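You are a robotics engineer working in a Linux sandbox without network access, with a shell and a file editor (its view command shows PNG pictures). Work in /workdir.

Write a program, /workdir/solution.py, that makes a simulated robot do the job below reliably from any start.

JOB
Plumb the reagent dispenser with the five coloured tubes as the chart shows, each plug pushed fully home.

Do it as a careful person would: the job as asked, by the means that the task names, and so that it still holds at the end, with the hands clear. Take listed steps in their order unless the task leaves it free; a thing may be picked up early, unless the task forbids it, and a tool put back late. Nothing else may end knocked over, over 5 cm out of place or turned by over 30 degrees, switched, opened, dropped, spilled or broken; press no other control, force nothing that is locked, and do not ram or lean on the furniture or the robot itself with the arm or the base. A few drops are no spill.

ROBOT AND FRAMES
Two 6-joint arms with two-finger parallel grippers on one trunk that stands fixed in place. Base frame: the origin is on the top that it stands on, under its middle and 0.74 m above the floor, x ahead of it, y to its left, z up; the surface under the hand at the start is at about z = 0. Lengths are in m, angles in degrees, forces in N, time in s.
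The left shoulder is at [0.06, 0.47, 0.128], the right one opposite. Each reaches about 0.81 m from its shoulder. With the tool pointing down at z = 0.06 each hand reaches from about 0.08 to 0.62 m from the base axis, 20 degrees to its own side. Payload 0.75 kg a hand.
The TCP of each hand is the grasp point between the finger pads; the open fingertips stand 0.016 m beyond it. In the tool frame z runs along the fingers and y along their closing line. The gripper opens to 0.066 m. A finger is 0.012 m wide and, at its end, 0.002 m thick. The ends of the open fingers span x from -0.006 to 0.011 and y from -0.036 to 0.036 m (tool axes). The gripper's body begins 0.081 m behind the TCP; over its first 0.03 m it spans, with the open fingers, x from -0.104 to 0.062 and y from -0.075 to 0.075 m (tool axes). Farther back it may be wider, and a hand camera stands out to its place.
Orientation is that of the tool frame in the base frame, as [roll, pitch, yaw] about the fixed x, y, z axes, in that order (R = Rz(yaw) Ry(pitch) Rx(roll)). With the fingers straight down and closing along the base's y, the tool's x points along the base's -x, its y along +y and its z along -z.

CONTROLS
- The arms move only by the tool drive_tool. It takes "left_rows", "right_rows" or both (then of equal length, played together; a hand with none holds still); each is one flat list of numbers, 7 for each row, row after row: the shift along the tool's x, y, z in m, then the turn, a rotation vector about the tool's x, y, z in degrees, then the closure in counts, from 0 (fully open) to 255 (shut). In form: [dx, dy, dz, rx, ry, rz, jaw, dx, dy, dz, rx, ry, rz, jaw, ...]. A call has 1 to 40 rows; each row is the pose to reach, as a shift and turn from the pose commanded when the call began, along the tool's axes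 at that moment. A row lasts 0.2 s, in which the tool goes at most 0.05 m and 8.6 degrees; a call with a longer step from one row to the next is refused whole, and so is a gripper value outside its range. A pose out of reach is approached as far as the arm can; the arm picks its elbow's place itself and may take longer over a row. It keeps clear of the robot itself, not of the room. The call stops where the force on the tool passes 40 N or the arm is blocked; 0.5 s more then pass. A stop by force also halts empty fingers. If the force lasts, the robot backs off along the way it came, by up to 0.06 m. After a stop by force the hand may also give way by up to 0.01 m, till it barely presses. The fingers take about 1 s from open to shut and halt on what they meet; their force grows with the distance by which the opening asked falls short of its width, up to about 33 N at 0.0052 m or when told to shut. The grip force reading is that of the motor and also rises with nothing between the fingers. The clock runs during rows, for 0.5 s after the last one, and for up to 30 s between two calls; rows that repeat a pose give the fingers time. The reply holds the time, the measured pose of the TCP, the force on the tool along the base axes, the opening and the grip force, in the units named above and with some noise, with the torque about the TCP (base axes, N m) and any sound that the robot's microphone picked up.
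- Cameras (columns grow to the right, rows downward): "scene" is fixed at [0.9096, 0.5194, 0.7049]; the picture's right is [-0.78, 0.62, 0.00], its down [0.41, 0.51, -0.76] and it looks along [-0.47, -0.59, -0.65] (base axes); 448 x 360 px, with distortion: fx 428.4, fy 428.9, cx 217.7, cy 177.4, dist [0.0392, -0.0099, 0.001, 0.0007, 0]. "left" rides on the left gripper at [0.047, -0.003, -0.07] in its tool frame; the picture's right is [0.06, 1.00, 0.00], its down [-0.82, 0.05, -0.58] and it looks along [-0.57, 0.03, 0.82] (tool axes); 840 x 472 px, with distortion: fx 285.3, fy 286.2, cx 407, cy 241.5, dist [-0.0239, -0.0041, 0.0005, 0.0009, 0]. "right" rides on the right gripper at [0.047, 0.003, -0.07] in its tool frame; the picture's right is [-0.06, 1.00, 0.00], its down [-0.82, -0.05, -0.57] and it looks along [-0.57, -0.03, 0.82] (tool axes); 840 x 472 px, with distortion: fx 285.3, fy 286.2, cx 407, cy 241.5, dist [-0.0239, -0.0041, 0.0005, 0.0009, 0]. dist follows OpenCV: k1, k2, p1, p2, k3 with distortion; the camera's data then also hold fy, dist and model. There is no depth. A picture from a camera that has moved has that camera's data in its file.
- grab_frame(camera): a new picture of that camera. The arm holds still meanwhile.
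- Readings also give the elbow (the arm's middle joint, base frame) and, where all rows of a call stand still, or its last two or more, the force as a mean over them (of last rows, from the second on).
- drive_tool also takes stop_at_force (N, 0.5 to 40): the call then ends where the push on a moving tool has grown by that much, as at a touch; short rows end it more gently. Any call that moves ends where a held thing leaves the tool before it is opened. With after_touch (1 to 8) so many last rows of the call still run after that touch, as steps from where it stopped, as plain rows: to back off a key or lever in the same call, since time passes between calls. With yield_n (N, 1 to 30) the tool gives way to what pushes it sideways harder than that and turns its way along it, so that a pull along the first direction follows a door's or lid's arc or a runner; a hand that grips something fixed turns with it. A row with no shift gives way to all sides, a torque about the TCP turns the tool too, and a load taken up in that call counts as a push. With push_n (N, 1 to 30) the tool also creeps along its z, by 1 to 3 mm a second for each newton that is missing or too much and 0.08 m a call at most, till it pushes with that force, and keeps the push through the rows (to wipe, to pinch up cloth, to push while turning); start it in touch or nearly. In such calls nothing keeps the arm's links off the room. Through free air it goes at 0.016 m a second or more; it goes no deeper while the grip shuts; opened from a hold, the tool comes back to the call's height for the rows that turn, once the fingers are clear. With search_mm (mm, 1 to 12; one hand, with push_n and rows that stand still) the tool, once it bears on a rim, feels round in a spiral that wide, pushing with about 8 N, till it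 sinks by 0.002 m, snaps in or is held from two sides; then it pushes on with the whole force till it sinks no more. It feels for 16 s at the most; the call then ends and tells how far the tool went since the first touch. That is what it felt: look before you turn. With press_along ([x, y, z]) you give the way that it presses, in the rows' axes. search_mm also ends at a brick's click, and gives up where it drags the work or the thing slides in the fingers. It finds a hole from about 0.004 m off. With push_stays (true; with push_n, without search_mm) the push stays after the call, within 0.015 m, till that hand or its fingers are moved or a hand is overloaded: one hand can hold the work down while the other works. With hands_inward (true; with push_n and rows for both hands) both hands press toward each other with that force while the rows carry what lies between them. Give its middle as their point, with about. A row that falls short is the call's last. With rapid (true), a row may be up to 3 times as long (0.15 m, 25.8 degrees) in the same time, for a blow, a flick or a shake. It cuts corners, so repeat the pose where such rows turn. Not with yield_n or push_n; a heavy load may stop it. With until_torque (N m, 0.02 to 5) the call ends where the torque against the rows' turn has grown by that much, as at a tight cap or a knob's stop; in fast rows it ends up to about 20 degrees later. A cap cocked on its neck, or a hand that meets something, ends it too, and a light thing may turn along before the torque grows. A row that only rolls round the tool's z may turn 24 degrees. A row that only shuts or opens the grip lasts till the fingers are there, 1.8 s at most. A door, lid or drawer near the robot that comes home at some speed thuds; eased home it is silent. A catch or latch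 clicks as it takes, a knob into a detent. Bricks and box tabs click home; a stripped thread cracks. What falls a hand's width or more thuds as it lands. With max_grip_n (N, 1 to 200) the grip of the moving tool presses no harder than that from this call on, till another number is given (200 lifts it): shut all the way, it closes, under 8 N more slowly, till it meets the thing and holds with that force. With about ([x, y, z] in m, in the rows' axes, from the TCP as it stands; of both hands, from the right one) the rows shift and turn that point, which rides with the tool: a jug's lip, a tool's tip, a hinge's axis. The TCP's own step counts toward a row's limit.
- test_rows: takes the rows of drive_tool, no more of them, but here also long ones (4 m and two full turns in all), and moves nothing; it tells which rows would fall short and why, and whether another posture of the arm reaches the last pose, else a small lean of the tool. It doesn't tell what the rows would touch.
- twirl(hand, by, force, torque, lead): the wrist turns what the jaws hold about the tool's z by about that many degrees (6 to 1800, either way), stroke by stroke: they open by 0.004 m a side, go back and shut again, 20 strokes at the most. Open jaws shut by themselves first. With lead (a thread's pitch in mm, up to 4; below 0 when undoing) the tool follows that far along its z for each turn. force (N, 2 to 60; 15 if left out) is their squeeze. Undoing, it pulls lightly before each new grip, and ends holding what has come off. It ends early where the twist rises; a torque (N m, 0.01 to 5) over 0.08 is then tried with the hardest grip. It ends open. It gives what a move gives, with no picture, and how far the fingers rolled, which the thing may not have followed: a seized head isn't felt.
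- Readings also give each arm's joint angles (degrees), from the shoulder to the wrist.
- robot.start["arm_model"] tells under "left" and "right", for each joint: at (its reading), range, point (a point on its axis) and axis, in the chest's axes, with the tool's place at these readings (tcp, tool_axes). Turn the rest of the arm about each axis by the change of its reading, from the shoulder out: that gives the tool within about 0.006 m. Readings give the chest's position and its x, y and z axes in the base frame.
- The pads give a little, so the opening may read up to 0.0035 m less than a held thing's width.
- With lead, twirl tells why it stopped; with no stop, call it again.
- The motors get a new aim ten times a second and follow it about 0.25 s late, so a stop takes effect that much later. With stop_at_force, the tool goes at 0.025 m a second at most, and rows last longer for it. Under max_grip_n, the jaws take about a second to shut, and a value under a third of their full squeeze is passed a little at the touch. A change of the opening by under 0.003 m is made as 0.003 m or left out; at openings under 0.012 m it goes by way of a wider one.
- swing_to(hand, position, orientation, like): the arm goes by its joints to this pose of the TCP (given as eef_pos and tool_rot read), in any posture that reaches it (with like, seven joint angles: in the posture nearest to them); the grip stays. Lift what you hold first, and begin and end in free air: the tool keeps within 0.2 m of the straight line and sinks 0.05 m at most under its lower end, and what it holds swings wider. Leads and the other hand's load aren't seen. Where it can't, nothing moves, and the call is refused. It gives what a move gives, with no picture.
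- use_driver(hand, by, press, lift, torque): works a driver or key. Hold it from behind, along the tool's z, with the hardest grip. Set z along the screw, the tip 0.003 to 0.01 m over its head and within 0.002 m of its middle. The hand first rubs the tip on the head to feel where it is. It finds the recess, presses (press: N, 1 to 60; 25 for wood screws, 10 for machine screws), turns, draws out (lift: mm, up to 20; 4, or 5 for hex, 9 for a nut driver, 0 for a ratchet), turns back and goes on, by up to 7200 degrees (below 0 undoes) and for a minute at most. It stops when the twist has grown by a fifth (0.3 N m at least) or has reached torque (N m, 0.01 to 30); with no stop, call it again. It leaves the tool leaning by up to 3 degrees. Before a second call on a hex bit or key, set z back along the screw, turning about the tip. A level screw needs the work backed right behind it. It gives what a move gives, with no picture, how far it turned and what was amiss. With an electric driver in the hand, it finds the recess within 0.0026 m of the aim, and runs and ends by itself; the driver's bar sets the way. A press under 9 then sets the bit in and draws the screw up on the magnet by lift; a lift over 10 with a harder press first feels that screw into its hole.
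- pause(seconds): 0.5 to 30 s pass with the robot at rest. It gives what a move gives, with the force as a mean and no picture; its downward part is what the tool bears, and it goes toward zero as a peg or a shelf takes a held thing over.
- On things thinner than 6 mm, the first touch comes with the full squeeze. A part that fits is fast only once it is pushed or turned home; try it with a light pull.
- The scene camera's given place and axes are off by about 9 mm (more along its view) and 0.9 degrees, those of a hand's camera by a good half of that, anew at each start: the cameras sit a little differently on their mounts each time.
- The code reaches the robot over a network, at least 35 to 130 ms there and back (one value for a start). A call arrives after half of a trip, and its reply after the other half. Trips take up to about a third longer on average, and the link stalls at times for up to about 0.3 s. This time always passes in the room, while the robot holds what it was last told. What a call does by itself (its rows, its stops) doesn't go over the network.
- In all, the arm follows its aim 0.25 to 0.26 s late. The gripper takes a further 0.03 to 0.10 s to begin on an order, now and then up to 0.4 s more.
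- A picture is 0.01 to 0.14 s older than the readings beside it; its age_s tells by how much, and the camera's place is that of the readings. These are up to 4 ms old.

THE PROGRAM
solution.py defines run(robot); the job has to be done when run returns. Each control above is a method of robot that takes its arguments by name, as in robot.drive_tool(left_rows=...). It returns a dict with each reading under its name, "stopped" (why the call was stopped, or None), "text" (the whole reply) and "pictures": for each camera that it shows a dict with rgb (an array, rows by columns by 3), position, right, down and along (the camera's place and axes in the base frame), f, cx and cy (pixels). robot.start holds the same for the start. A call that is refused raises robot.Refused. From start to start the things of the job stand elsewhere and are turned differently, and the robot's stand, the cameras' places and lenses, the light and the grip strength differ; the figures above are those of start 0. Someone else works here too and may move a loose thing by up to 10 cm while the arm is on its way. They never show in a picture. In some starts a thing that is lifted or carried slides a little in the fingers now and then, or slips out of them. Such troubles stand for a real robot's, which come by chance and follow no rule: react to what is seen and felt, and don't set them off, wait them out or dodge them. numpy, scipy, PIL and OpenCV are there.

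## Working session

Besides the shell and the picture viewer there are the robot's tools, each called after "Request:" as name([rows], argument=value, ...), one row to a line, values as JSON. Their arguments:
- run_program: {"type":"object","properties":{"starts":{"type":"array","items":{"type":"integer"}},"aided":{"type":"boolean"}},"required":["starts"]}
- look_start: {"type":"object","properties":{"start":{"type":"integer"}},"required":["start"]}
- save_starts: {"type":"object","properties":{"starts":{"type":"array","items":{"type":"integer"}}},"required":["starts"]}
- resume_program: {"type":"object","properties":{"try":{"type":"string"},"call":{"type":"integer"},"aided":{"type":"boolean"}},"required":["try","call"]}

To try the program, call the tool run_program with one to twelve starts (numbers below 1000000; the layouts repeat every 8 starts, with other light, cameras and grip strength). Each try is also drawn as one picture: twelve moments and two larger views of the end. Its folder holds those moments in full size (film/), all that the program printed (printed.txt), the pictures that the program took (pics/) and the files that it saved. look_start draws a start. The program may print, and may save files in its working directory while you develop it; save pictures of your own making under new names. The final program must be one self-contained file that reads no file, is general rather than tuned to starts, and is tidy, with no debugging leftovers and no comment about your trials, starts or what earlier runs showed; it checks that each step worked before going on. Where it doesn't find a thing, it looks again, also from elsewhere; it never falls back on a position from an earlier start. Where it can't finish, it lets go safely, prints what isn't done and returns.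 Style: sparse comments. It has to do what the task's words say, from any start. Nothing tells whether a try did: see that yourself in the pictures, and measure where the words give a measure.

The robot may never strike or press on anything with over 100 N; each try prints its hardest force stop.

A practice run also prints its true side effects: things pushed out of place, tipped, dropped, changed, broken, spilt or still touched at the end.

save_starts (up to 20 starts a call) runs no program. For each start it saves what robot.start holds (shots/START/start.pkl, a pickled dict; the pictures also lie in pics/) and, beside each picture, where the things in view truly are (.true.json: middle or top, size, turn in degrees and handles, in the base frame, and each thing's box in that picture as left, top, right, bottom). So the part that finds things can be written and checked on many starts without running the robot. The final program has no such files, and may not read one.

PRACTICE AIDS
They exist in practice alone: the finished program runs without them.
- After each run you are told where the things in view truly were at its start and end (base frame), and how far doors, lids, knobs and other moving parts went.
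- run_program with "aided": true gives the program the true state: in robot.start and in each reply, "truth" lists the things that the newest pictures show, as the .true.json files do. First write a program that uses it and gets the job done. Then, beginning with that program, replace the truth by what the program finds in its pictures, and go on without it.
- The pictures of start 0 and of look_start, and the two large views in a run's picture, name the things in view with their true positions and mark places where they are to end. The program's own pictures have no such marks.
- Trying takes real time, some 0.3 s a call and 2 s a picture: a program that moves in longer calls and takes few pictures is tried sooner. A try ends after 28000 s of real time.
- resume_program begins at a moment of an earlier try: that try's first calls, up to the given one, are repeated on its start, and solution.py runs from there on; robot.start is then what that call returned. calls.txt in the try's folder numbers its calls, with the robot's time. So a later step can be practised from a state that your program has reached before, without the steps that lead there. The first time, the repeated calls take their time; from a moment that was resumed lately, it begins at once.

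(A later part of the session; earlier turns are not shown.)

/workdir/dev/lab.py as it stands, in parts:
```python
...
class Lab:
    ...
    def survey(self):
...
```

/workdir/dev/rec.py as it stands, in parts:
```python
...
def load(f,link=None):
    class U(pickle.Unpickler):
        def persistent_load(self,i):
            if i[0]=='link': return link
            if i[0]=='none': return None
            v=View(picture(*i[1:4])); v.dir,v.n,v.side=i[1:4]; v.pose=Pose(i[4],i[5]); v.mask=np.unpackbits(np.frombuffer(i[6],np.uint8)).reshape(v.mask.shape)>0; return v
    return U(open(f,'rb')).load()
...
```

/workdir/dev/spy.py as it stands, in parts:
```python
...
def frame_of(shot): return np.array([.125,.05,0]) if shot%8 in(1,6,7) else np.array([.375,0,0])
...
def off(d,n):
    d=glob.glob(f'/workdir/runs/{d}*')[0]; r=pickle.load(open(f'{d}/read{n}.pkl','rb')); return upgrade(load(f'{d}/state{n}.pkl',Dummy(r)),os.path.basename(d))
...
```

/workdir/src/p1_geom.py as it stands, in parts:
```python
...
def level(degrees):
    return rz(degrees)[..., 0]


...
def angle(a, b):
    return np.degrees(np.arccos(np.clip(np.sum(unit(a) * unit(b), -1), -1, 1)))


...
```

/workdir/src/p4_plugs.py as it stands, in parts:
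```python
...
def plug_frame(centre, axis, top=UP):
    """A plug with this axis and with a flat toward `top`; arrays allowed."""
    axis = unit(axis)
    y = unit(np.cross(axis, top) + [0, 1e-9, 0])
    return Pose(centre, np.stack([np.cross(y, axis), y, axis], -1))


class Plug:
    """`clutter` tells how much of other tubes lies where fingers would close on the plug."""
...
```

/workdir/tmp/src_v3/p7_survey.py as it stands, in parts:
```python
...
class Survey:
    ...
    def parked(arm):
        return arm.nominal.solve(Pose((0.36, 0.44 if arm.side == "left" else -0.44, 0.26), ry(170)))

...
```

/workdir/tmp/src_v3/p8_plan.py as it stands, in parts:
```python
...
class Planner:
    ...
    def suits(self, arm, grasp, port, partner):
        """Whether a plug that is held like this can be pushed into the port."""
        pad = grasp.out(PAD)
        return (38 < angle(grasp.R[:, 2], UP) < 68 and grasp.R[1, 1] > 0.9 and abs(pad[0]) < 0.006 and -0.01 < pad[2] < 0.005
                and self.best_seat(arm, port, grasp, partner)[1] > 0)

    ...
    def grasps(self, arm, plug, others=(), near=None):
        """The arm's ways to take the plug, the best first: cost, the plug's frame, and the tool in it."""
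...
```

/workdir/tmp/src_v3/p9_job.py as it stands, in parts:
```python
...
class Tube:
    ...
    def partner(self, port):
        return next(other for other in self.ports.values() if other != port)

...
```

```bash
cd /workdir; cat src/p4_plugs.py; cat dev/core.py dev/full.py dev/spy.py dev/rec.py dev/ed.py dev/r1.py
```

```text
# ---------------------------------------------------------------- plugs in pictures

def hexagon(z):
    return BODY_RADIUS * level(30 + 60 * np.arange(6)) + z * UP


def plug_edges(eye, colour, near=False):
    """The outline of a plug for an eye at this place in the plug's frame; from near, its facets and its nose too."""
    ring = hexagon(0)
    following = np.roll(ring, -1, 0)
    facing = unit(ring + following) @ eye > BODY_RADIUS * np.cos(np.pi / 6)
    outline, creases = [], []
    for k in range(6):
        line = (ring[k] + np.linspace(-0.85, 0.85, 12)[:, None] * BODY_HALF * UP, np.tile(UP, (12, 1)))
        if facing[k] or facing[k - 1]:
            (outline if facing[k] != facing[k - 1] else creases).append(line)
        for end in (-1, 1):
            if facing[k] != (end * eye[2] > BODY_HALF):
                outline.append((ring[k] + np.linspace(0.14, 0.86, 5)[:, None] * (following[k] - ring[k]) + end * BODY_HALF * UP,
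                                np.tile(unit(following[k] - ring[k]), (5, 1))))
    hull = Post((0, 0), BODY_RADIUS + 0.0005, (-BODY_HALF - 0.001, BODY_HALF + 0.001))
    tail = Post((0, 0), SLEEVE.radius + 0.0008, (SLEEVE.z[0] - 0.004, SLEEVE.z[1]))
    tube = Post((0, 0), TUBE_RADIUS + 0.001, (SLEEVE.z[0] - 0.01, SLEEVE.z[0] - 0.0005))
    tip = Post((0, 0), NOSE.radius + 0.001, (BODY_HALF + 0.0005, NOSE.z[1]))
    layer = f"{colour} tint" if near else colour

    def against(edges, *parts):
        return edges.only(~hidden_by(parts, eye, eye + 3 * (edges.points - eye)))

    body = against(Edges(*map(np.vstack, zip(*outline or [(np.zeros((0, 3)),) * 2])), np.zeros(3), layer, 1), tail, tip)
    groups = [body.only(~NOSE.hides(eye, body.points)), against(Edges(*post_outline(SLEEVE, eye, 20), layer, 1, 0.5), hull, tube)]
    if near:
        groups.append(against(Edges(*post_outline(NOSE, eye, 20), WHITE, 0, 0.5), hull))
        groups += [Edges(*line, np.zeros(3), SHADE, 0, 0.7) for line in creases]
    return groups


def plug_frame(centre, axis, top=UP):
    """A plug with this axis and with a flat toward `top`; arrays allowed."""
    axis = unit(axis)
    y = unit(np.cross(axis, top) + [0, 1e-9, 0])
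    return Pose(centre, np.stack([np.cross(y, axis), y, axis], -1))


class Plug:
    """`clutter` tells how much of other tubes lies where fingers would close on the plug."""

    def __init__(self, colour, frame, clutter=0.0):
        self.colour, self.frame, self.clutter = colour, frame, clutter

    @property
    def axis(self):
        return self.frame.R[:, 2]

    @property
    def lying(self):
        return self.frame.p[2] < 0.0105 and abs(self.axis[2]) < 0.15


PATCH = np.stack(np.meshgrid(*[np.arange(-24, 25) * 0.001] * 2), -1)


def plug_templates(axes):
    """Weights on PATCH that favour a plug's colour inside its silhouette; the axes are given in the patch's frame."""
    along = unit(axes[:, :2] + 1e-6)[:, None, None]
    flat, deep = norm(axes[:, :2])[:, None, None], axes[:, 2, None, None]
    u, v = np.sum(PATCH * along, -1), np.abs(PATCH[..., 0] * along[..., 1] - PATCH[..., 1] * along[..., 0])

    def part(z, radius, grown=0.0):
        bulge = np.abs(deep) * np.sqrt(np.maximum(radius ** 2 - v * v, 0)) + grown
        return (v < radius + grown) & (u > z[0] * flat - bulge) & (u < z[1] * flat + bulge)

    body, near = (part((-BODY_HALF, BODY_HALF), 0.0075, grown) for grown in (0, 0.004))
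    sleeve, nose = part(SLEEVE.z, SLEEVE.radius) & ~body, part(NOSE.z, NOSE.radius) & (~body | (deep < 0))
    weights = np.select([nose, body, sleeve, near & ~part((-0.03, 0), 0.0045)], [-2.0, 1.0, 2.0, -1.0], 0)
    return (weights / np.abs(weights).sum((1, 2), keepdims=True)).reshape(len(axes), -1).astype(np.float32)


def plug_scores(view, colour, centres, axes, screens=DISPENSER[1:6]):
    """How well a plug matches at each of these nearby centres with each axis, from -1 to 1."""
    ray = unit(centres[0] - view.pose.p)
    right = unit(np.cross(view.pose.R[:, 1], ray))
    basis = np.array([right, np.cross(ray, right), ray])
    points = centres[:, None] + PATCH.reshape(-1, 2) @ basis[:2]
    uv = view.project(points)
    shown = view.shows(uv) & ~hidden_by(screens, view.pose.p, points[0] - 0.02 * ray)
    return (shown * (2 * sample(view.layer(colour), uv).clip(0, 1) - 1)).astype(np.float32) @ plug_templates(axes @ basis.T).T


def blobs(view, colour):
    """Rays through the thick patches of the colour, each with the distance at which it would be a plug."""
    thick = cv2.distanceTransform(((view.layer(colour) > 0.5) & ~view.mask).astype(np.uint8), cv2.DIST_L2, 5)
    thick = cv2.GaussianBlur(thick, (0, 0), 1.5)
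    rows, columns = np.nonzero((thick >= cv2.dilate(thick, np.ones((7, 7)))) & (thick > 2.5))
    uv, radii, keep = np.c_[columns, rows].astype(float), thick[rows, columns], []
    for k in np.argsort(-radii)[:200]:
        if all(norm(uv[k] - uv[j]) > 1.3 * radii[j] for j in keep):
            keep.append(k)
    if not keep:
        return []
    rays = view.rays(uv[keep])
    return list(zip(rays, BODY_FLAT * view.focal[0] / radii[keep] / (rays @ view.pose.R[:, 2]) ** 1.5))


def plug_places(views, colour, possible):
    """Where plugs may be: where a blob's ray meets the table, or the ray of a blob in another view."""
    def fits(distance, expected):
        return 0.55 < distance / expected < 1.6

    rays = [(view.pose.p, ray, far) for view in views for ray, far in blobs(view, colour) if far < 0.9]
    places = [eye + ray * (BODY_FLAT - eye[2]) / ray[2] for eye, ray, far in rays if ray[2] < -0.15 and fits((BODY_FLAT - eye[2]) / ray[2], far)]
    for (a, u, u_far), (b, v, v_far) in itertools.combinations(rays, 2):
        if norm(a - b) > 0.02 and u @ v < 0.99:
            s, t = np.linalg.lstsq(np.c_[u, -v], b - a, rcond=None)[0]
            middle = (a + s * u + b + t * v) / 2
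            if fits(s, u_far) and fits(t, v_far) and norm(a + s * u - middle) < 0.004 and middle[2] > 0.012:
                places.append(middle)
    kept = []
    for place in places:
        if possible(place) and all(norm(place - k) > 0.005 for k in kept):
            kept.append(place)
    return kept


def match_plug(views, colour, place):
    """The best plug near the place, with its score in each view."""
    lying = place[2] < 0.012
    g = grid(yaw=np.arange(0, 360, 10 if lying else 15), dip=(0,) if lying else (-25, 0, 20, 40, 58, 72, 84))
    axes = (rz(g["yaw"]) @ ry(g["dip"]))[..., 0]
    g = grid(x=(0, -2, 2, -4, 4), y=(0, -2, 2, -4, 4), z=(0,) if lying else (0, -3, 3))
    centres = place + 0.001 * np.c_[g["x"], g["y"], g["z"]]
    scores = np.array([plug_scores(view, colour, centres, axes) for view in views])
    i, j = np.unravel_index(np.argmax(scores.sum(0)), scores.shape[1:])
    return plug_frame(centres[i], axes[j]), scores[:, i, j]


def refine_plug(views, colour, frame, metres, degrees, reaches=(5, 4, 3, 2, 2), near=False):
    """Fits a plug's outline; the leeway is given along and about the plug's own axes."""
    axes = np.kron(np.eye(2), frame.R)
    return fit_frame(views, lambda eye: plug_edges(eye, colour, near), frame, frame.p, axes @ spread(metres, degrees) @ axes.T, reaches)


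def refine_any_roll(views, colour, frame, metres, degrees):
    """The better of two close fits: with the hexagon as it is, and turned by half a facet."""
    rough = refine_plug(views, colour, frame, metres, degrees, (8, 6, 4)).frame
    return max((refine_plug(views, colour, rough @ Pose(R=rz(roll)), metres, degrees, (4, 4, 3, 2, 2), True) for roll in (0, 30)),
               key=lambda fit: fit.share)


def clutter(view, colour, frame):
    g = grid(y=np.arange(-18, 19, 1.5), z=np.arange(-12, 13, 2))
    points = frame.out(0.001 * np.c_[np.full(len(g["y"]), -4), g["y"], g["z"]])
    own = Post((0, 0), BODY_RADIUS + 0.002, (-0.02, 0.02), frame).hides(view.pose.p, points)
    uv = view.project(points)
    return sum(np.mean((sample(view.layer(name), uv) > 0.5) & ~(own & (name == colour))) for name in COLOURS)


def find_plugs(views, colour, possible, screens):
    """The plugs of the colour at places that pass the test `possible` and aren't behind the screens, the clearest first."""
    found = []
    for place in plug_places(views, colour, possible):
        seeing = [view for view in views if view.shows(view.project(place), 6) and not hidden_by(screens, view.pose.p, place[None])[0]]
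        if seeing:
            frame, scores = match_plug(seeing, colour, place)
            if scores.max() > 0.5 and np.sum(scores > 0.35) >= (1 if place[2] < 0.012 else 2):
                found.append((scores.sum(), Plug(colour, frame), [view for view, score in zip(seeing, scores) if score > 0.35]))
    plugs = []
    for _, plug, seeing in sorted(found, key=lambda item: -item[0] - 0.1 * item[1].lying):
        eye = seeing[0].pose.p
        if all(norm(np.cross(unit(p.frame.p - eye), plug.frame.p - eye)) > 0.011 for p in plugs):
            leeway = ((0.001, 0.002, 0.002), (8, 3, 3)) if plug.lying else (0.003, (12, 12, 20))
            frame = refine_plug(seeing, colour, plug.frame, *leeway).frame
            plugs.append(Plug(colour, frame, min(clutter(view, colour, frame) for view in seeing)))
    return plugs


def follow_plug(plug, view):
    """The plug as one more picture shows it, or None if it has gone."""
    g = grid(x=np.arange(-12, 13, 2), y=np.arange(-12, 13, 2))
    shifts = 0.001 * np.c_[g["x"], g["y"]] @ (np.eye(3)[:2] if plug.lying else view.pose.R.T[:2])
    centres = plug.frame.p + shifts[np.argsort(norm(shifts))]
    axes = (rz(np.array([0, -10, 10, -20, 20]) * plug.lying) @ plug.frame.R)[..., 2]
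    scores = plug_scores(view, plug.colour, centres, axes)
    i, j = np.unravel_index(np.argmax(scores), scores.shape)
    if scores[i, j] < 0.35:
        return None
    if plug.lying:
        start = plug_frame(centres[i] * [1, 1, 0] + BODY_FLAT * UP, axes[j] * [1, 1, 0])
        return Plug(plug.colour, refine_plug([view], plug.colour, start, (0.0005, 0.003, 0.003), (8, 1, 3), (8, 6, 4, 3, 2)).frame)
    return Plug(plug.colour, refine_any_roll([view], plug.colour, Pose(centres[i], plug.frame.R), 0.005, (4, 4, 20)).frame)


def hanging_tube(views, plug, length=0.17, step=0.007):
    """The course of the tube from which the plug hangs."""
    gaps = [cv2.distanceTransform((view.layer(plug.colour) < 0.35).astype(np.uint8), cv2.DIST_L2, 5) for view in views]
    kicks = 0.22 * np.array(list(itertools.product((-1, 0, 1), repeat=3)))
    lines, costs = plug.frame.out([(SLEEVE.z[0] + step) * UP, SLEEVE.z[0] * UP])[None], np.zeros(1)
    for _ in range(int(length / step)):
        ahead = unit(lines[:, -1:] - lines[:, -2:-1])
        ways = unit(ahead + kicks)
        tips = lines[:, -1:] + step * ways
        costs = costs[:, None] + 4 * norm(ways - ahead) ** 2 - ways[..., 2]
        for view, gap in zip(views, gaps):
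            uv = view.project(tips)
            costs += np.where(view.shows(uv), sample(gap, uv).clip(0, 6), 1.0)
        order = np.argsort(costs, axis=None)
        _, first = np.unique(np.round(tips.reshape(-1, 3)[order] / 0.001), axis=0, return_index=True)
        line, kick = np.unravel_index(order[np.sort(first)[:500]], costs.shape)
        lines, costs = np.concatenate([lines[line], tips[line, kick, None]], 1), costs[line, kick]
    return Cord(lines[0])


def seat_frame(port, degrees):
    """The frame of a plug that is home in the port, with its x toward this heading."""
    x = level(degrees)
    return plug_frame(mouth(port) + BODY_HALF * UP + 0 * x, 0 * x - UP, x)


def standing_height(view, port, colour):
    """How far the plug in the port is from being home, or None if the picture shows none there."""
    seat = seat_frame(port, heading(view.pose.p - mouth(port)))
    centres = seat.p + 0.001 * np.arange(10)[:, None] * UP
    scores = plug_scores(view, colour, centres, -UP[None])
    fit = refine_any_roll([view], colour, Pose(centres[np.argmax(scores)], seat.R), (0.0003, 0.0003, 0.003), (1, 1, 20))
    return fit.frame.p[2] - seat.p[2] if scores.max() > 0.3 and fit.share > 0.3 else None


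def crossings(view, screens):
    """For each two colours, how many pixels show the first between two stretches of the second, down on the table."""
    g = grid(heading=np.arange(0, 180, 12), metres=(0.006, 0.009, 0.013))
    steps, counts = level(g["heading"]) * g["metres"][:, None], collections.Counter()
    for upper in COLOURS:
        uv = np.argwhere((view.layer(upper) > 0.6) & ~view.mask)[:, ::-1]
        if len(uv):
            places = view.on_level(uv, 0.006)
            places = places[(BENCH.distance(places) < 0) & (norm(places - view.pose.p) < 0.45)]
            places = places[~hidden_by(screens, view.pose.p, places)]
            ahead, behind = (view.project(places[:, None] + sign * steps) for sign in (-1, 1))
            for lower in COLOURS:
                between = (sample(view.layer(lower), ahead) > 0.6) & (sample(view.layer(lower), behind) > 0.6)
                counts[upper, lower] += (upper != lower) * int(between.any(1).sum())
    return counts
import glob
for _f in sorted(glob.glob('/workdir/src/p*.py')): exec(compile(open(_f).read(),_f,'exec'),globals())
np.set_printoptions(precision=4,suppress=True,linewidth=170)
import pickle,json,time
from spy import *
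def run(robot):
    fresh(robot)
    try: core.run(robot)
    except Exception: print(traceback.format_exc()[-900:])
    finish()
from rec import *
import re
VERB=[1]
def truth(job,col):
    return [((np.array(t['centre'])-Rec.F).round(3).tolist(),t['yaw'],t['tilt']) for t in job.link.readings.get('truth',[]) if t['name']==col+' plug']
def P_(*a,**k): print(*a,**k,file=Rec.log,flush=True)
def spy():
    Rec.ims=[]; Rec.log=open('log.txt','w'); Rec.presses=[]
    if hasattr(Job,'_spied'): return
    Job._spied=1
    f0=core.follow_plug; i0=Job.inspect; s0=Job.spot_hanging; l0=Job.locate; p0=core.sight_port; h0=core.standing_height; pr0=Arm.press; a0=Job.advance
    def follow_plug(plug,view):
        r=f0(plug,view)
        if r is None: Rec.ims.append(label(crop(view,plug.frame.p,[plug.frame],100,2),f'lost {view.n}')); return r
        P_(' follow',view.n,(plug.frame.step_to(r.frame)*D6).round(1),'tilt',round(angle(r.axis,-UP))); return r
    ra0=core.refine_any_roll
    def refine_any_roll(*a): f=ra0(*a); Rec.shares.append(round(f.share,2)); return f
    core.refine_any_roll=refine_any_roll; Rec.shares=[]
    sc0=Planner.schedule
    def schedule(self,wanted,stacked): r=sc0(self,wanted,stacked); P_('stacked',stacked,[(c,{a.side[0]:p for a,p in ps.items()}) for c,ps in r]); return r
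    Planner.schedule=schedule
    def inspect(arm):
        Rec.shares=[]; h=arm.held.frame; v=i0(arm); g=arm.grasp; P_(' held',arm.side[0],v.n,'gap',arm.gap,'pad',(g.out(PAD)*1e3).round(1),'lean',angle(g.R[:,2],UP).round(1),'chg',round(norm(h.p-arm.held.frame.p)*1e3,1),angle(h.R[:,2],arm.held.axis).round(1),*Rec.shares)
        return v
    def spot(self,tube,c,place,near):
        p=s0(self,tube,c,place,near); o=self.room.other(c); H=o.tool@o.held.frame; w=self.planner.grasps(c,p,near=near)
        P_(' hanging want',place.round(3),'at',p.frame.p.round(3),'held',o.side[0],H.p.round(3),H.R[:,2].round(2),'tilt',round(angle(p.axis,-UP)),'cost',w and round(w[0][0],1))
        return p
    def sight_port(view,port,plugged,screens):
        f=p0(view,port,plugged,screens); Rec.last=(view,f,screens,plugged); return f
    def locate(self,arm,port):
        fix=l0(self,arm,port); v,f,sc,pl=Rec.last; P=fix@arm.tool@arm.held.frame; tip=P.out(NOSE.z[1]*UP)-mouth(port); d=level(heading(f.frame.R[:,2]))
        P_(' port',port,'hd',round(heading(P.R[:,2]-fix.R@arm.tool.R[:,2])),'fix',(v.pose.step_to(f.frame)*D6).round(1),f.found,round(f.share,2),'tip',(np.array([tip@d,tip@np.cross(UP,d),tip[2]])*1e3).round(1),'tilt',angle(P.R[:,2],-UP).round(1))
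        w=v.at(f.frame); im=canvas(w,3)
        for g in dispenser_edges(w.pose.p,pl,[s.placed(fix) for s in sc]): dots(im,w,g.points,(0,255,0),3)
        for g in plug_edges(P.into(w.pose.p),arm.held.colour,True): dots(im,w,P.out(g.points),(255,0,255),3)
        u=(w.project(mouth(port)+.008*UP)*3).astype(int).clip(0,[2500,1400]); Rec.ims.append(label(cv2.copyMakeBorder(im,300,300,300,300,0)[u[1]+100:u[1]+500,u[0]+100:u[0]+500][::-1,::-1].copy(),f'{port} {v.n}'))
        return fix
    def standing_height(view,port,colour):
        r=h0(view,port,colour); s=seat_frame(port,0).p; tr=[round((t[0][2]-s[2])*1e3,1) for t in truth(Rec.job,colour) if norm(t[0]-s)<.012]
        P_(' home',port,view.n,r and round(r*1e3,1),'true',[float(x) for x in tr],f'd{norm(s-view.pose.p)*100:.0f} e{90-angle(view.pose.p-s,UP):.0f}'); Rec.homes.append(r and round(r*1e3,1))
        if r is None or r>.0015: Rec.ims.append(label(crop(view,mouth(port),[seat_frame(port,0)],100,2)[::-1,::-1].copy(),f'home {view.n}'))
        return r
    def press(self,pose,force):
        n=len(self.link.heard); pr0(self,pose,force); P=self.tool@self.held.frame; port=min(PORTS,key=lambda p:abs(PORTS[p][0]-P.p[1])); P_(f' [{force}N',round((P.p[2]-seat_frame(port,0).p[2])*1e3,1),self.link.heard[n+7:]+']',end='')
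        if force==1: Rec.presses.append(port)
    def advance(self,tube,stuck):
        check(self); P_(f'\n## call {Rec.calls} t={self.link.readings["time"]:.0f} cpu={time.process_time()-Rec.t0:.0f}',tube.colour,'seated',self.seated(tube),'held',[a.side[0] for a in self.holders()],'unsure',list(self.unsure),'STUCK'*stuck)
        try: a0(self,tube,stuck)
        except Trouble as e:
            P_('\n TROUBLE',Rec.calls,e,truth(self,tube.colour),[l.split(', in ')[-1] for l in traceback.format_exc().splitlines() if 'src/p' in l]); print(f'@{Rec.calls}',end=' '); raise
    t0=Survey.trace; g0=Survey.gauge; go0=core.follow
    def trace(self):
        n=Rec.pics; c=time.process_time(); t0(self); P_('\n traced',list(range(n+1,Rec.pics+1)),{k:len(v) for k,v in self.room.thicket.cells.items()},'cpu',round(time.process_time()-c))
        Rec.orthos.append(ortho(self.room.thicket.cells)); mont.mont(Rec.orthos[-6:],'o.png',3,.7)
    def gauge(self):
        n=Rec.pics; r=g0(self); P_('\n gauged',Rec.pics-n,{k:v and round(float(v)*1e3,1) for k,v in r.items()}); print('gauge',Rec.pics-n,[v and round(float(v)*1e3,1) for v in r.values()]); return r
    def follow(arms,path,pace=.035):
        room=Rec.job.room; p=dense(np.concatenate([[[a.q for a in arms]],path]),3.)
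        for k,a in enumerate(arms):
            b=room.brush(a,p[:,k],0); d=np.sum(b*norm(np.gradient(room.spheres(a,p[:,k])[0],axis=0)))
            if d>1e-4: P_(f' <drag {a.side[0]} c{Rec.calls} {d*1e6:.0f} deepest {b.max()*1e3:.0f}>',end='')
        go0(arms,path,pace)
    j0=Job.__init__
    def init(self,robot): j0(self,robot); Rec.job=self
    Job.__init__=init
    Survey.trace=trace; Survey.gauge=gauge; core.follow=follow; Rec.orthos=[]
    Rec.homes=[]
    core.standing_height=standing_height; Arm.press=press; Job.advance=advance
    core.follow_plug=follow_plug; Job.inspect=staticmethod(inspect); Job.spot_hanging=spot; Job.locate=locate; core.sight_port=sight_port
def label(im,t): cv2.putText(im,t,(4,24),0,.8,(0,255,255),2); return im
def frame_of(shot): return np.array([.125,.05,0]) if shot%8 in(1,6,7) else np.array([.375,0,0])
def resume(robot,d,n):
    shot=int(d.split('start')[1]); patch(robot,f'/workdir/runs/{d}/start.pkl',n); spy(); link=Link(robot); job=load(f'/workdir/runs/{d}/state{n}.pkl',link); Rec.F=frame_of(shot); Rec.job=job; return upgrade(job,d)
def fresh(robot):
    pickle.dump(dict(robot.start),open('start.pkl','wb')); patch(robot); spy(); Rec.F=frame_of(int(os.getcwd().split('start')[1]))
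def finish(cols=6,s=.6):
    if Rec.ims: mont.mont(Rec.ims[-30:],'m.png',cols,s)
    import collections; print('calls',Rec.calls,'cpu',round(time.process_time()-Rec.t0),'pecks',list(collections.Counter(Rec.presses).values()),'homes',[float(h) if h is not None else h for h in Rec.homes])
class Dummy:
    def __init__(s,r): s.readings=r; s.heard=''
def off(d,n):
    d=glob.glob(f'/workdir/runs/{d}*')[0]; r=pickle.load(open(f'{d}/read{n}.pkl','rb')); return upgrade(load(f'{d}/state{n}.pkl',Dummy(r)),os.path.basename(d))
def check(job):
    fv=[a.finger_views for a in job.arms]; job.room.thicket.field=None
    for a in job.arms: a.finger_views=[None]*4
    save(job); pickle.dump({k:v for k,v in job.link.readings.items() if k!='pictures'},open(f'read{Rec.calls}.pkl','wb'))
    for a,f in zip(job.arms,fv): a.finger_views=f
def brief(r,a):
    s=a.side; return f"t={r['time']} stop={r['stopped']} F={r[s+'_wrist_force']} w={r[s+'_width']} "+' '.join(l for l in r['text'].split('\n') if not l.startswith(('left','right','chest','time')))

def upgrade(job,d):
    if not hasattr(job.room,'thicket'):
        job.room.thicket=Thicket(); L=pickle.load(open(f'/workdir/runs/{d}/looks.pkl','rb'))
        for a in job.arms: a.wide_view=oldview(f'/workdir/runs/{d}',[e['n'] for e in L if e['side']==a.side and e['gap']>.06][0])
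        for t in job.tubes: t.between_tails=t.length-.07
    return job
BGR={'red':(0,0,255),'yellow':(0,200,220),'blue':(255,60,0),'green':(0,160,0),'orange':(0,120,255)}
def ortho(clouds,arms=()):
    im=np.full((2*340,760,3),255,np.uint8)
    def px(p,k): return (int(400+p[1]*1000),int(170+p[0]*1000)) if k==0 else (int(400+p[1]*1000),int(670-p[2]*1000))
    for k in (0,1):
        for b in (PLATE,VALVE,PUMP,RACK,NOZZLE_HEAD): cv2.rectangle(im,px(b.lo,k),px(b.hi,k),(160,160,160),1)
        for port in PORTS: cv2.circle(im,px(mouth(port),k),8,(100,100,100),1)
        for c,P in clouds.items():
            for p in P: cv2.circle(im,px(p,k),2,BGR[c],-1)
        for C,R in arms:
            for p,r in zip(C,R): cv2.circle(im,px(p,k),int(r*1000),(200,0,200),1)
    return im
"""dev harness: logs looks, saves state at checkpoints"""
from draw import *
import mont,os,traceback,core
D6=np.array([1e3,1e3,1e3,57.3,57.3,57.3])
class Rec:
    calls=0; looks=[]; t0=time.process_time()
def patch(robot,shot=None,calls=0):
    Rec.calls=calls; Rec.looks=[]; Rec.pics=0
    if shot is not None:
        if robot.start.get('pictures'): open('skip','w')
        z=pickle.load(open(shot,'rb')); pickle.dump(z,open('start.pkl','wb')); robot.start['pictures']=z['pictures']; robot.start['arm_model']=z['arm_model']
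    if hasattr(Link,'_call'): return
    Link._call=Link.call; Arm._look=Arm.look
    def call(self,name,**k):
        Rec.calls+=1; Rec.pics+=name=='grab_frame'; return self._call(name,**k)
    def look(self):
        v=self._look(); v.n=Rec.pics; v.side=self.side
        Rec.looks.append(dict(n=Rec.pics,call=Rec.calls,side=self.side,pose=v.pose,mount=self.mount,gap=self.gap,q=self.q,truth=self.link.readings.get('truth'))); pickle.dump(Rec.looks,open('looks.pkl','wb')); return v
    Link.call=call; Arm.look=look
class P(pickle.Pickler):
    def persistent_id(self,o):
        if isinstance(o,Link): return ('link',)
        if isinstance(o,View): return ('view',getattr(o,'dir',os.getcwd()),getattr(o,'n',None),getattr(o,'side',None),o.pose.p.tolist(),o.pose.R.tolist(),np.packbits(o.mask).tobytes()) if hasattr(o,'n') else ('none',)
def save(obj,name=None): P(open(name or f'state{Rec.calls}.pkl','wb')).dump(obj)
def picture(d,n,side):
    fs=sorted((x for x in glob.glob(d+'/pics/*.png') if '/000_' not in x),key=lambda x:int(os.path.basename(x).split('_')[0]))
    if os.path.exists(d+'/skip'): fs=fs[1:]
    f=fs[n-1][:-4]; assert f.endswith(side),(f,side); j=json.load(open(f+'.json')); j=j.get('camera',j); j['rgb']=cv2.imread(f+'.png')[...,::-1]; return j
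def load(f,link=None):
    class U(pickle.Unpickler):
        def persistent_load(self,i):
            if i[0]=='link': return link
            if i[0]=='none': return None
            v=View(picture(*i[1:4])); v.dir,v.n,v.side=i[1:4]; v.pose=Pose(i[4],i[5]); v.mask=np.unpackbits(np.frombuffer(i[6],np.uint8)).reshape(v.mask.shape)>0; return v
    return U(open(f,'rb')).load()
def oldview(d,n):
    e=[e for e in pickle.load(open(d+'/looks.pkl','rb')) if e['n']==n][0]; v=View(picture(d,n,e['side'])); v.pose=e['pose']; mask_fingers(v,e['mount'],e['gap'],2); v.e=e; return v
def crop(v,P,frames=(),half=90,scale=3):
    im=canvas(v,scale)
    for f in frames: dots(im,v,f.out(np.r_[hexagon(BODY_HALF),hexagon(-BODY_HALF),[[0,0,NOSE.z[1]],[0,0,SLEEVE.z[0]]]]),scale=scale)
    u=(v.project(P)*scale).astype(int).clip(0,[im.shape[1],im.shape[0]]); h=half*scale
    return cv2.copyMakeBorder(im,h,h,h,h,0)[u[1]:u[1]+2*h,u[0]:u[0]+2*h].copy()
def sub(f,a,b,n=1):
    f='/workdir/'+f; s=open(f).read(); assert s.count(a)>=1,(f,a); assert n==0 or s.count(a)==n,(f,a,s.count(a)); open(f,'w').write(s.replace(a,b))
def cut(f,a,b=None,new=''):
    f='/workdir/'+f; s=open(f).read(); i=s.index(a); j=s.index(b,i) if b else len(s); open(f,'w').write(s[:i]+new+s[j:])
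G,M,V,PL,A,R,S,PN,J=('src/p1_geom.py','src/p2_model.py','src/p3_vision.py','src/p4_plugs.py','src/p5_arm.py','src/p6_room.py','src/p7_survey.py','src/p8_plan.py','src/p9_job.py')
from spy import *
def run(robot):
    job=resume(robot,'029_start3',274)
    try:
        job.trace(); job.plumb(job.tubes[-1]); job.trace(); job.check_ports(); print(job.unsure); job.clear_hands(job.tubes[0])
    except Exception: print(traceback.format_exc()[-900:])
    check(job); finish()
```

```bash
cd /workdir; ls dev runs; cat dev/t29.py dev/t30.py dev/t33.py; ls shots | tr '\n' ' '
```

```text
dev:
__pycache__
ba0.py
ba1.pkl
ba1.py
ba2.pkl
ba2.py
ba2_starts.pkl
cam.py
ch1.py
collect.py
core.py
draw.py
e1.py
e10.py
e2.py
e3.py
e4.py
e5.py
e6.py
e7.py
e8.py
e9.py
ed.py
fits.pkl
fr2.py
fs.pkl
fs.py
fs2.py
full.py
ke.py
ke2.py
kin.py
lab.py
lay.py
lg.py
lib0.py
mont.py
mv.py
pics.py
plot.py
r1.py
reach.py
rec.py
spy.py
t1.py
t10.py
t11.py
t12.py
t13.py
t14.py
t15.py
t16.py
t17.py
t18.py
t19.py
t2.py
t20.py
t21.py
t22.py
t23.py
t24.py
t25.py
t26.py
t27.py
t28.py
t29.py
t3.py
t30.py
t31.py
t32.py
t33.py
t4.py
t5.py
t6.py
t7.py
t8.py
t9.py
tl.py

runs:
002_start2
003_start9
004_start1
004_start9
005_start9
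007_start2
007_start7
007_start9
008_start1
009_start1
010_start1
011_start1
012_start1
013_start1
014_start1
015_start1
016_start1
017_start1
017_start3
018_start3
019_start3
020_start3
021_start3
022_start3
023_start3
024_start3
024_start8
025_start3
025_start8
026_start3
027_start3
028_start3
029_start1
029_start3
030_start3
031_start12
031_start13
031_start8
from spy import *
ims=[]
for d,P in (('031_start8',(.16,-.22,0)),('031_start12',(.16,.04,0)),('031_start13',(.14,-.02,0))):
    d='/workdir/runs/'+d; n=int(re.search(r'## call (\d+)',open(d+'/log.txt').read())[1]); L=[e for e in pickle.load(open(d+'/looks.pkl','rb')) if e['call']<=n]; vs=[oldview(d,e['n']) for e in L]
    for v in vs:
        c=+crossings(v,DISPENSER+BEHIND)
        if c: print(v.e['n'],dict(c))
    vs=sorted([v for v in vs if v.shows(v.project(np.array(P)),30)],key=lambda v:norm(v.pose.p-P))[:3]
    ims+=[label(crop(v,np.array(P),(),85,3),str(v.e['n'])) for v in vs]
    print()
mont.mont(ims,'/workdir/tmp/m.png',3,.9)
from spy import *
j=off('029_start3',29)
W={t.colour:list(t.ports.values()) for t in j.tubes}
for st in ([],[('orange','red')],[('green','yellow')]):
    print([(c,{a.side[0]:p for a,p in ps.items()}) for c,ps in j.planner.schedule(W,st)])
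from spy import *
ims=[]
for d,hi in (('031_start12',300),('031_start13',520),('031_start8',300)):
    D='/workdir/runs/'+d; txt=open(D+'/log.txt').read(); L={e['n']:e for e in pickle.load(open(D+'/looks.pkl','rb'))}
    for blk in txt.split('## call ')[1:]:
        c=int(blk.split()[0]); col=blk.split()[3]
        if c>hi or 'hanging' not in blk or 'follow' not in blk: continue
        fs=[int(x) for x in re.findall(r'follow (\d+)',blk)]; vs=[oldview(D,n) for n in (fs[0]-2,fs[0]-1)]
        at=np.array(re.findall(r'at \[(.*?)\]',blk)[-1].split(),float)
        ps=[p for p in find_plugs(vs,col,lambda p:norm(p-at)<.02,[])]
        if not ps: print(c,'none'); continue
        t=time.time(); cord=hanging_tube(vs,ps[0]); t=time.time()-t
        e=L[fs[-1]]; tool=(e['pose']@e['mount'].inverse()).back(-.02); C,R=hand_spheres(.036)
        P=tool.into(cord.points); P+=PAD-tool.into(ps[0].frame.p); dd=cdist(C,P).min(1)-R
        k=np.argmin(np.abs(P[:,2]+.065))
        print(d,c,col,'FAIL' if 'TROUBLE' in blk else 'ok  ',f'{t:.1f}s clear',(dd[C[:,2]<-.07].min()*1e3).round(),'tube at z=-65:',(P[k]*1e3).round(),'z=-80',(P[np.argmin(np.abs(P[:,2]+.08))]*1e3).round())
        for v in vs:
            im=canvas(v,1); dots(im,v,cord.points,(255,0,255),1); ims.append(label(im[::-1,::-1].copy(),f'{d[-2:]} {c}'))
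mont.mont(ims[:16],'/workdir/tmp/m.png',4,.55)
0 1 10 11 12 13 14 15 16 17 18 19 2 20 21 22 23 24 25 26 27 28 29 3 30 31 32 33 34 35 4 5 6 7 8 9 
```

```bash
cd /workdir; cp -r src tmp/src_v4; cd dev; python t29.py; python t30.py; cat > t34.py <<'E'
from spy import *
import json
j=off('029_start3',29); j2=off('029_start1',int(sorted(glob.glob('/workdir/runs/029_start1/state*.pkl'),key=lambda f:int(re.findall(r'state(\d+)',f)[0]))[0].split('state')[1][:-4]))
for s in range(8):
    job=j2 if s in (1,6,7) else j
    T=json.load(open(glob.glob(f'/workdir/shots/{s}/pics/*scene.true.json')[0])); T=T if isinstance(T,list) else T['things']
    print('layout',s)
    for col in COLOURS:
        out=[]
        for t in T:
            if t['name']==col+' plug':
                c=np.array(t['centre'])-frame_of(s); out.append((c.round(3).tolist(),t['yaw'],t['tilt']))
        print(' ',col,out)
E
python t34.py
```

```text
10 {('red', 'orange'): 20, ('orange', 'red'): 9}
11 {('red', 'orange'): 44, ('orange', 'red'): 36}
12 {('red', 'orange'): 24, ('orange', 'red'): 13}
13 {('red', 'orange'): 39, ('orange', 'red'): 19}
16 {('red', 'orange'): 37, ('orange', 'red'): 28}

4 {('green', 'blue'): 8}
10 {('yellow', 'blue'): 35}

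3 {('green', 'yellow'): 4}
5 {('green', 'yellow'): 8}
6 {('green', 'yellow'): 3}
8 {('green', 'yellow'): 9}
10 {('green', 'yellow'): 12}
11 {('green', 'yellow'): 26}
14 {('green', 'yellow'): 5}

[('blue', {'l': 'valve 1', 'r': 'bottle C'}), ('red', {'l': 'valve 2', 'r': 'bottle A'}), ('yellow', {'l': 'valve 3', 'r': 'bottle B'}), ('orange', {'l': 'nozzle', 'r': 'pump OUT'}), ('green', {'l': 'valve OUT', 'r': 'pump IN'})]
[('blue', {'l': 'valve 1', 'r': 'bottle C'}), ('orange', {'l': 'nozzle', 'r': 'pump OUT'}), ('red', {'l': 'valve 2', 'r': 'bottle A'}), ('yellow', {'l': 'valve 3', 'r': 'bottle B'}), ('green', {'l': 'valve OUT', 'r': 'pump IN'})]
[('blue', {'l': 'valve 1', 'r': 'bottle C'}), ('red', {'l': 'valve 2', 'r': 'bottle A'}), ('orange', {'l': 'nozzle', 'r': 'pump OUT'}), ('green', {'l': 'valve OUT', 'r': 'pump IN'}), ('yellow', {'l': 'valve 3', 'r': 'bottle B'})]
layout 0
  red [([0.111, -0.119, 0.008], -143.0, 90), ([0.093, -0.147, 0.007], 143.0, 90)]
  yellow [([0.131, 0.009, 0.007], -62.0, 90), ([0.096, 0.001, 0.007], -86.0, 90)]
  blue [([0.206, 0.153, 0.007], -86.0, 90), ([0.17, 0.153, 0.007], -86.0, 90)]
  green [([0.212, -0.046, 0.007], -82.0, 90), ([0.176, -0.049, 0.007], -72.0, 90)]
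  orange [([0.225, -0.163, 0.008], 154.0, 89), ([0.192, -0.154, 0.008], 157.0, 90)]
layout 1
  red [([0.125, -0.16, 0.007], -16.0, 90), ([0.094, -0.148, 0.007], -13.0, 90)]
  yellow [([0.127, -0.017, 0.007], -48.0, 90), ([0.094, -0.002, 0.007], -128.0, 90)]
  blue [([0.208, 0.152, 0.007], -93.0, 90), ([0.173, 0.157, 0.007], -144.0, 90)]
  green [([0.118, -0.082, 0.007], -37.0, 90), ([0.082, -0.075, 0.007], -123.0, 90)]
  orange [([0.197, -0.261, 0.007], -96.0, 90), ([0.171, -0.254, 0.007], -120.0, 90)]
layout 2
  red [([0.126, -0.132, 0.007], -81.0, 90), ([0.09, -0.13, 0.007], -81.0, 90)]
  yellow [([0.135, 0.022, 0.007], -68.0, 90), ([0.1, 0.018, 0.007], -93.0, 90)]
  blue [([0.187, 0.186, 0.007], -94.0, 90), ([0.151, 0.191, 0.007], -94.0, 90)]
  green [([0.199, -0.105, 0.007], -107.0, 90), ([0.165, -0.093, 0.007], -98.0, 90)]
  orange [([0.218, -0.202, 0.007], -63.0, 90), ([0.184, -0.214, 0.007], -66.0, 90)]
layout 3
  red [([0.133, -0.055, 0.007], -81.0, 90), ([0.097, -0.053, 0.007], -81.0, 90)]
  yellow [([0.119, 0.086, 0.007], -153.0, 90), ([0.086, 0.099, 0.007], -173.0, 90)]
  blue [([0.184, 0.169, 0.007], -88.0, 90), ([0.148, 0.17, 0.007], -88.0, 90)]
  green [([0.207, -0.072, 0.007], -90.0, 90), ([0.171, -0.07, 0.007], -81.0, 90)]
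  orange [([0.192, -0.25, 0.007], -74.0, 90), ([0.157, -0.256, 0.007], -77.0, 90)]
layout 4
  red [([0.122, -0.131, 0.007], -85.0, 90), ([0.086, -0.13, 0.007], -78.0, 90)]
  yellow [([0.128, -0.041, 0.007], -94.0, 90), ([0.093, -0.031, 0.007], -122.0, 90)]
  blue [([0.185, 0.062, 0.007], -80.0, 90), ([0.149, 0.058, 0.007], -81.0, 90)]
  green [([0.225, -0.044, 0.007], -91.0, 90), ([0.189, -0.044, 0.007], -174.0, 90)]
  orange [([0.18, -0.197, 0.007], -93.0, 90), ([0.144, -0.191, 0.007], -94.0, 90)]
layout 5
  red [([0.112, -0.159, 0.007], -74.0, 90), ([0.076, -0.161, 0.007], -74.0, 90)]
  yellow [([0.133, -0.09, 0.007], -127.0, 90), ([0.09, -0.093, 0.007], -97.0, 90)]
  blue [([0.23, 0.148, 0.007], -84.0, 90), ([0.194, 0.146, 0.007], -83.0, 90)]
  green [([0.16, -0.049, 0.007], -123.0, 90), ([0.115, 0.011, 0.007], 52.0, 88)]
  orange [([0.205, -0.127, 0.007], -82.0, 90), ([0.169, -0.129, 0.007], -85.0, 90)]
layout 6
  red [([0.124, -0.129, 0.007], -96.0, 90), ([0.088, -0.143, 0.007], -87.0, 90)]
  yellow [([0.117, -0.026, 0.007], -66.0, 90), ([0.084, -0.017, 0.007], -129.0, 90)]
  blue [([0.195, 0.102, 0.007], -105.0, 90), ([0.137, 0.135, 0.011], 168.0, 91)]
  green [([0.195, -0.049, 0.007], -132.0, 90), ([0.16, -0.051, 0.007], -91.0, 90)]
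  orange [([0.182, -0.19, 0.007], 83.0, 90), ([0.147, -0.178, 0.007], 77.0, 89)]
layout 7
  red [([0.114, -0.097, 0.007], -106.0, 90), ([0.079, -0.087, 0.007], -100.0, 90)]
  yellow [([0.127, -0.026, 0.007], -100.0, 90), ([0.092, -0.017, 0.007], -108.0, 90)]
  blue [([0.219, 0.165, 0.007], -66.0, 90), ([0.185, 0.152, 0.007], -65.0, 90)]
  green [([0.208, -0.082, 0.007], -108.0, 90), ([0.174, -0.069, 0.007], -99.0, 90)]
  orange [([0.191, -0.164, 0.007], -50.0, 90), ([0.16, -0.183, 0.007], -55.0, 90)]
```

```bash
cd /workdir/dev; cat > t34.py <<'E'
from spy import *
import json
j=off('029_start3',29); j2=off('029_start1',int(sorted(glob.glob('/workdir/runs/029_start1/state*.pkl'),key=lambda f:int(re.findall(r'state(\d+)',f)[0]))[0].split('state')[1][:-4]))
for s in range(8):
    job=j2 if s in (1,6,7) else j
    for a in job.arms:
        tool=a.nominal.tool(job.survey.parked(a)); job.link.readings[a.side+'_eef_pos']=tool.p; job.link.readings[a.side+'_tool_rot']=Rotation.from_matrix(tool.R).as_euler('xyz',degrees=True)
    T=json.load(open(glob.glob(f'/workdir/shots/{s}/pics/*scene.true.json')[0])); T=T if isinstance(T,list) else T['things']
    print('layout',s)
    for tube in job.tubes:
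        out=[]
        for t in T:
            if t['name']==tube.colour+' plug':
                c=np.array(t['centre'])-frame_of(s); plug=Plug(tube.colour,plug_frame(c,level(t['yaw']+180)))
                for a,port in tube.ports.items():
                    w=job.planner.grasps(a,plug)[:12]
                    fit=[x for x in w if job.planner.suits(a,x[2],port,tube.partner(port))]
                    d=lambda x:f"{x[0]:.1f}/{angle(x[2].R[:,2],UP):.0f}{'F' if x[2].R[1,1]<0 else ''}"
                    out.append(f"{a.side[0]}:{d(w[0]) if w else '-'}({d(fit[0]) if fit else '-'})".ljust(22))
        print(' ',tube.colour.ljust(7),*out)
E
python t34.py
```

```text
layout 0
  blue    l:5.3/105(-)           r:-(-)                 l:4.8/90(-)            r:-(-)                
  red     l:-(-)                 r:5.8/80F(-)           l:-(-)                 r:5.4/105(-)          
  yellow  l:-(-)                 r:2.3/57(2.3/57)       l:-(-)                 r:0.9/60(0.9/60)      
  orange  l:-(-)                 r:0.2/53(0.2/53)       l:-(-)                 r:1.2/54(1.2/54)      
  green   l:-(-)                 r:2.3/57(2.3/57)       l:-(-)                 r:1.3/54(1.3/54)      
layout 1
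  orange  l:-(-)                 r:0.3/53(0.3/53)       l:-(-)                 r:0.6/53(0.6/53)      
  green   l:2.8/80(-)            r:0.3/53(0.3/53)       l:5.4/105(-)           r:6.3/105(-)          
  yellow  l:1.8/70(2.9/63)       r:0.3/53(0.3/53)       l:3.8/90(-)            r:3.8/90(-)           
  blue    l:0.3/53(0.3/53)       r:1.7/47(1.7/47)       l:1.3/54(1.3/54)       r:2.7/57(2.7/57)      
  red     l:5.3/105(-)           r:0.3/53(0.3/53)       l:9.5/90F(-)           r:0.3/53(0.3/53)      
layout 2
  blue    l:3.8/90(-)            r:-(-)                 l:3.8/90(-)            r:-(-)                
  red     l:-(-)                 r:0.3/53(0.3/53)       l:-(-)                 r:2.3/57(2.3/57)      
  yellow  l:-(-)                 r:2.3/57(2.3/57)       l:-(-)                 r:0.9/60(0.9/60)      
  orange  l:-(-)                 r:1.4/54(1.4/54)       l:-(-)                 r:0.3/53(0.3/53)      
  green   l:-(-)                 r:0.3/53(0.3/53)       l:-(-)                 r:0.3/53(0.3/53)      
layout 3
  blue    l:4.7/90(-)            r:-(-)                 l:4.0/90(-)            r:-(-)                
  red     l:-(-)                 r:0.3/53(0.3/53)       l:-(-)                 r:1.6/54(1.6/54)      
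  yellow  l:9.2/117(-)           r:-(-)                 l:4.6/70(-)            r:-(-)                
  orange  l:-(-)                 r:0.3/53(0.3/53)       l:-(-)                 r:0.3/53(0.3/53)      
  green   l:-(-)                 r:0.6/53(0.6/53)       l:-(-)                 r:0.3/53(0.3/53)      
layout 4
  blue    l:7.2/120(-)           r:-(-)                 l:7.3/120(-)           r:2.8/57(2.8/57)      
  red     l:-(-)                 r:0.3/53(0.3/53)       l:-(-)                 r:2.3/57(2.3/57)      
  yellow  l:-(-)                 r:0.3/53(0.3/53)       l:-(-)                 r:3.1/63(3.1/63)      
  orange  l:-(-)                 r:0.3/53(0.3/53)       l:-(-)                 r:0.3/53(0.3/53)      
  green   l:-(-)                 r:2.0/48(2.0/48)       l:-(-)                 r:3.0/60(3.0/60)      
layout 5
  blue    l:6.8/120(-)           r:-(-)                 l:5.3/105(-)           r:-(-)                
  red     l:-(-)                 r:0.3/53(0.3/53)       l:-(-)                 r:2.3/57(2.3/57)      
  yellow  l:-(-)                 r:2.7/57(2.7/57)       l:-(-)                 r:5.3/90(-)           
  orange  l:-(-)                 r:0.3/53(0.3/53)       l:-(-)                 r:0.3/53(0.3/53)      
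  green   l:-(-)                 r:1.0/60(1.0/60)       l:3.7/51(3.7/51)       r:6.8/120(-)          
layout 6
  orange  l:0.3/53(0.3/53)       r:0.3/53(0.3/53)       l:0.3/53(0.3/53)       r:0.4/53(0.4/53)      
  green   l:1.3/60(1.3/60)       r:0.3/53(0.3/53)       l:2.8/80(-)            r:0.3/53(0.3/53)      
  yellow  l:1.8/70(-)            r:0.3/53(0.3/53)       l:4.4/90(-)            r:4.4/90(-)           
  blue    l:0.3/53(0.3/53)       r:0.3/53(0.3/53)       l:3.5/70(-)            r:4.0/90(-)           
  red     l:3.9/90(-)            r:0.9/53(0.9/53)       l:9.3/117(-)           r:2.9/57(2.9/57)      
layout 7
  orange  l:5.4/105(-)           r:0.3/53(0.3/53)       l:5.8/105(-)           r:0.3/53(0.3/53)      
  green   l:3.8/90(-)            r:0.3/53(0.3/53)       l:2.9/80(-)            r:0.3/53(0.3/53)      
  yellow  l:1.8/70(2.6/61)       r:0.8/53(0.8/53)       l:2.5/61(2.5/61)       r:2.2/61(2.2/61)      
  blue    l:0.3/53(0.3/53)       r:-(-)                 l:0.3/53(0.3/53)       r:3.1/51(3.1/51)      
  red     l:4.4/90(-)            r:2.4/57(2.4/57)       l:5.8/105(-)           r:6.1/90(-)           
```

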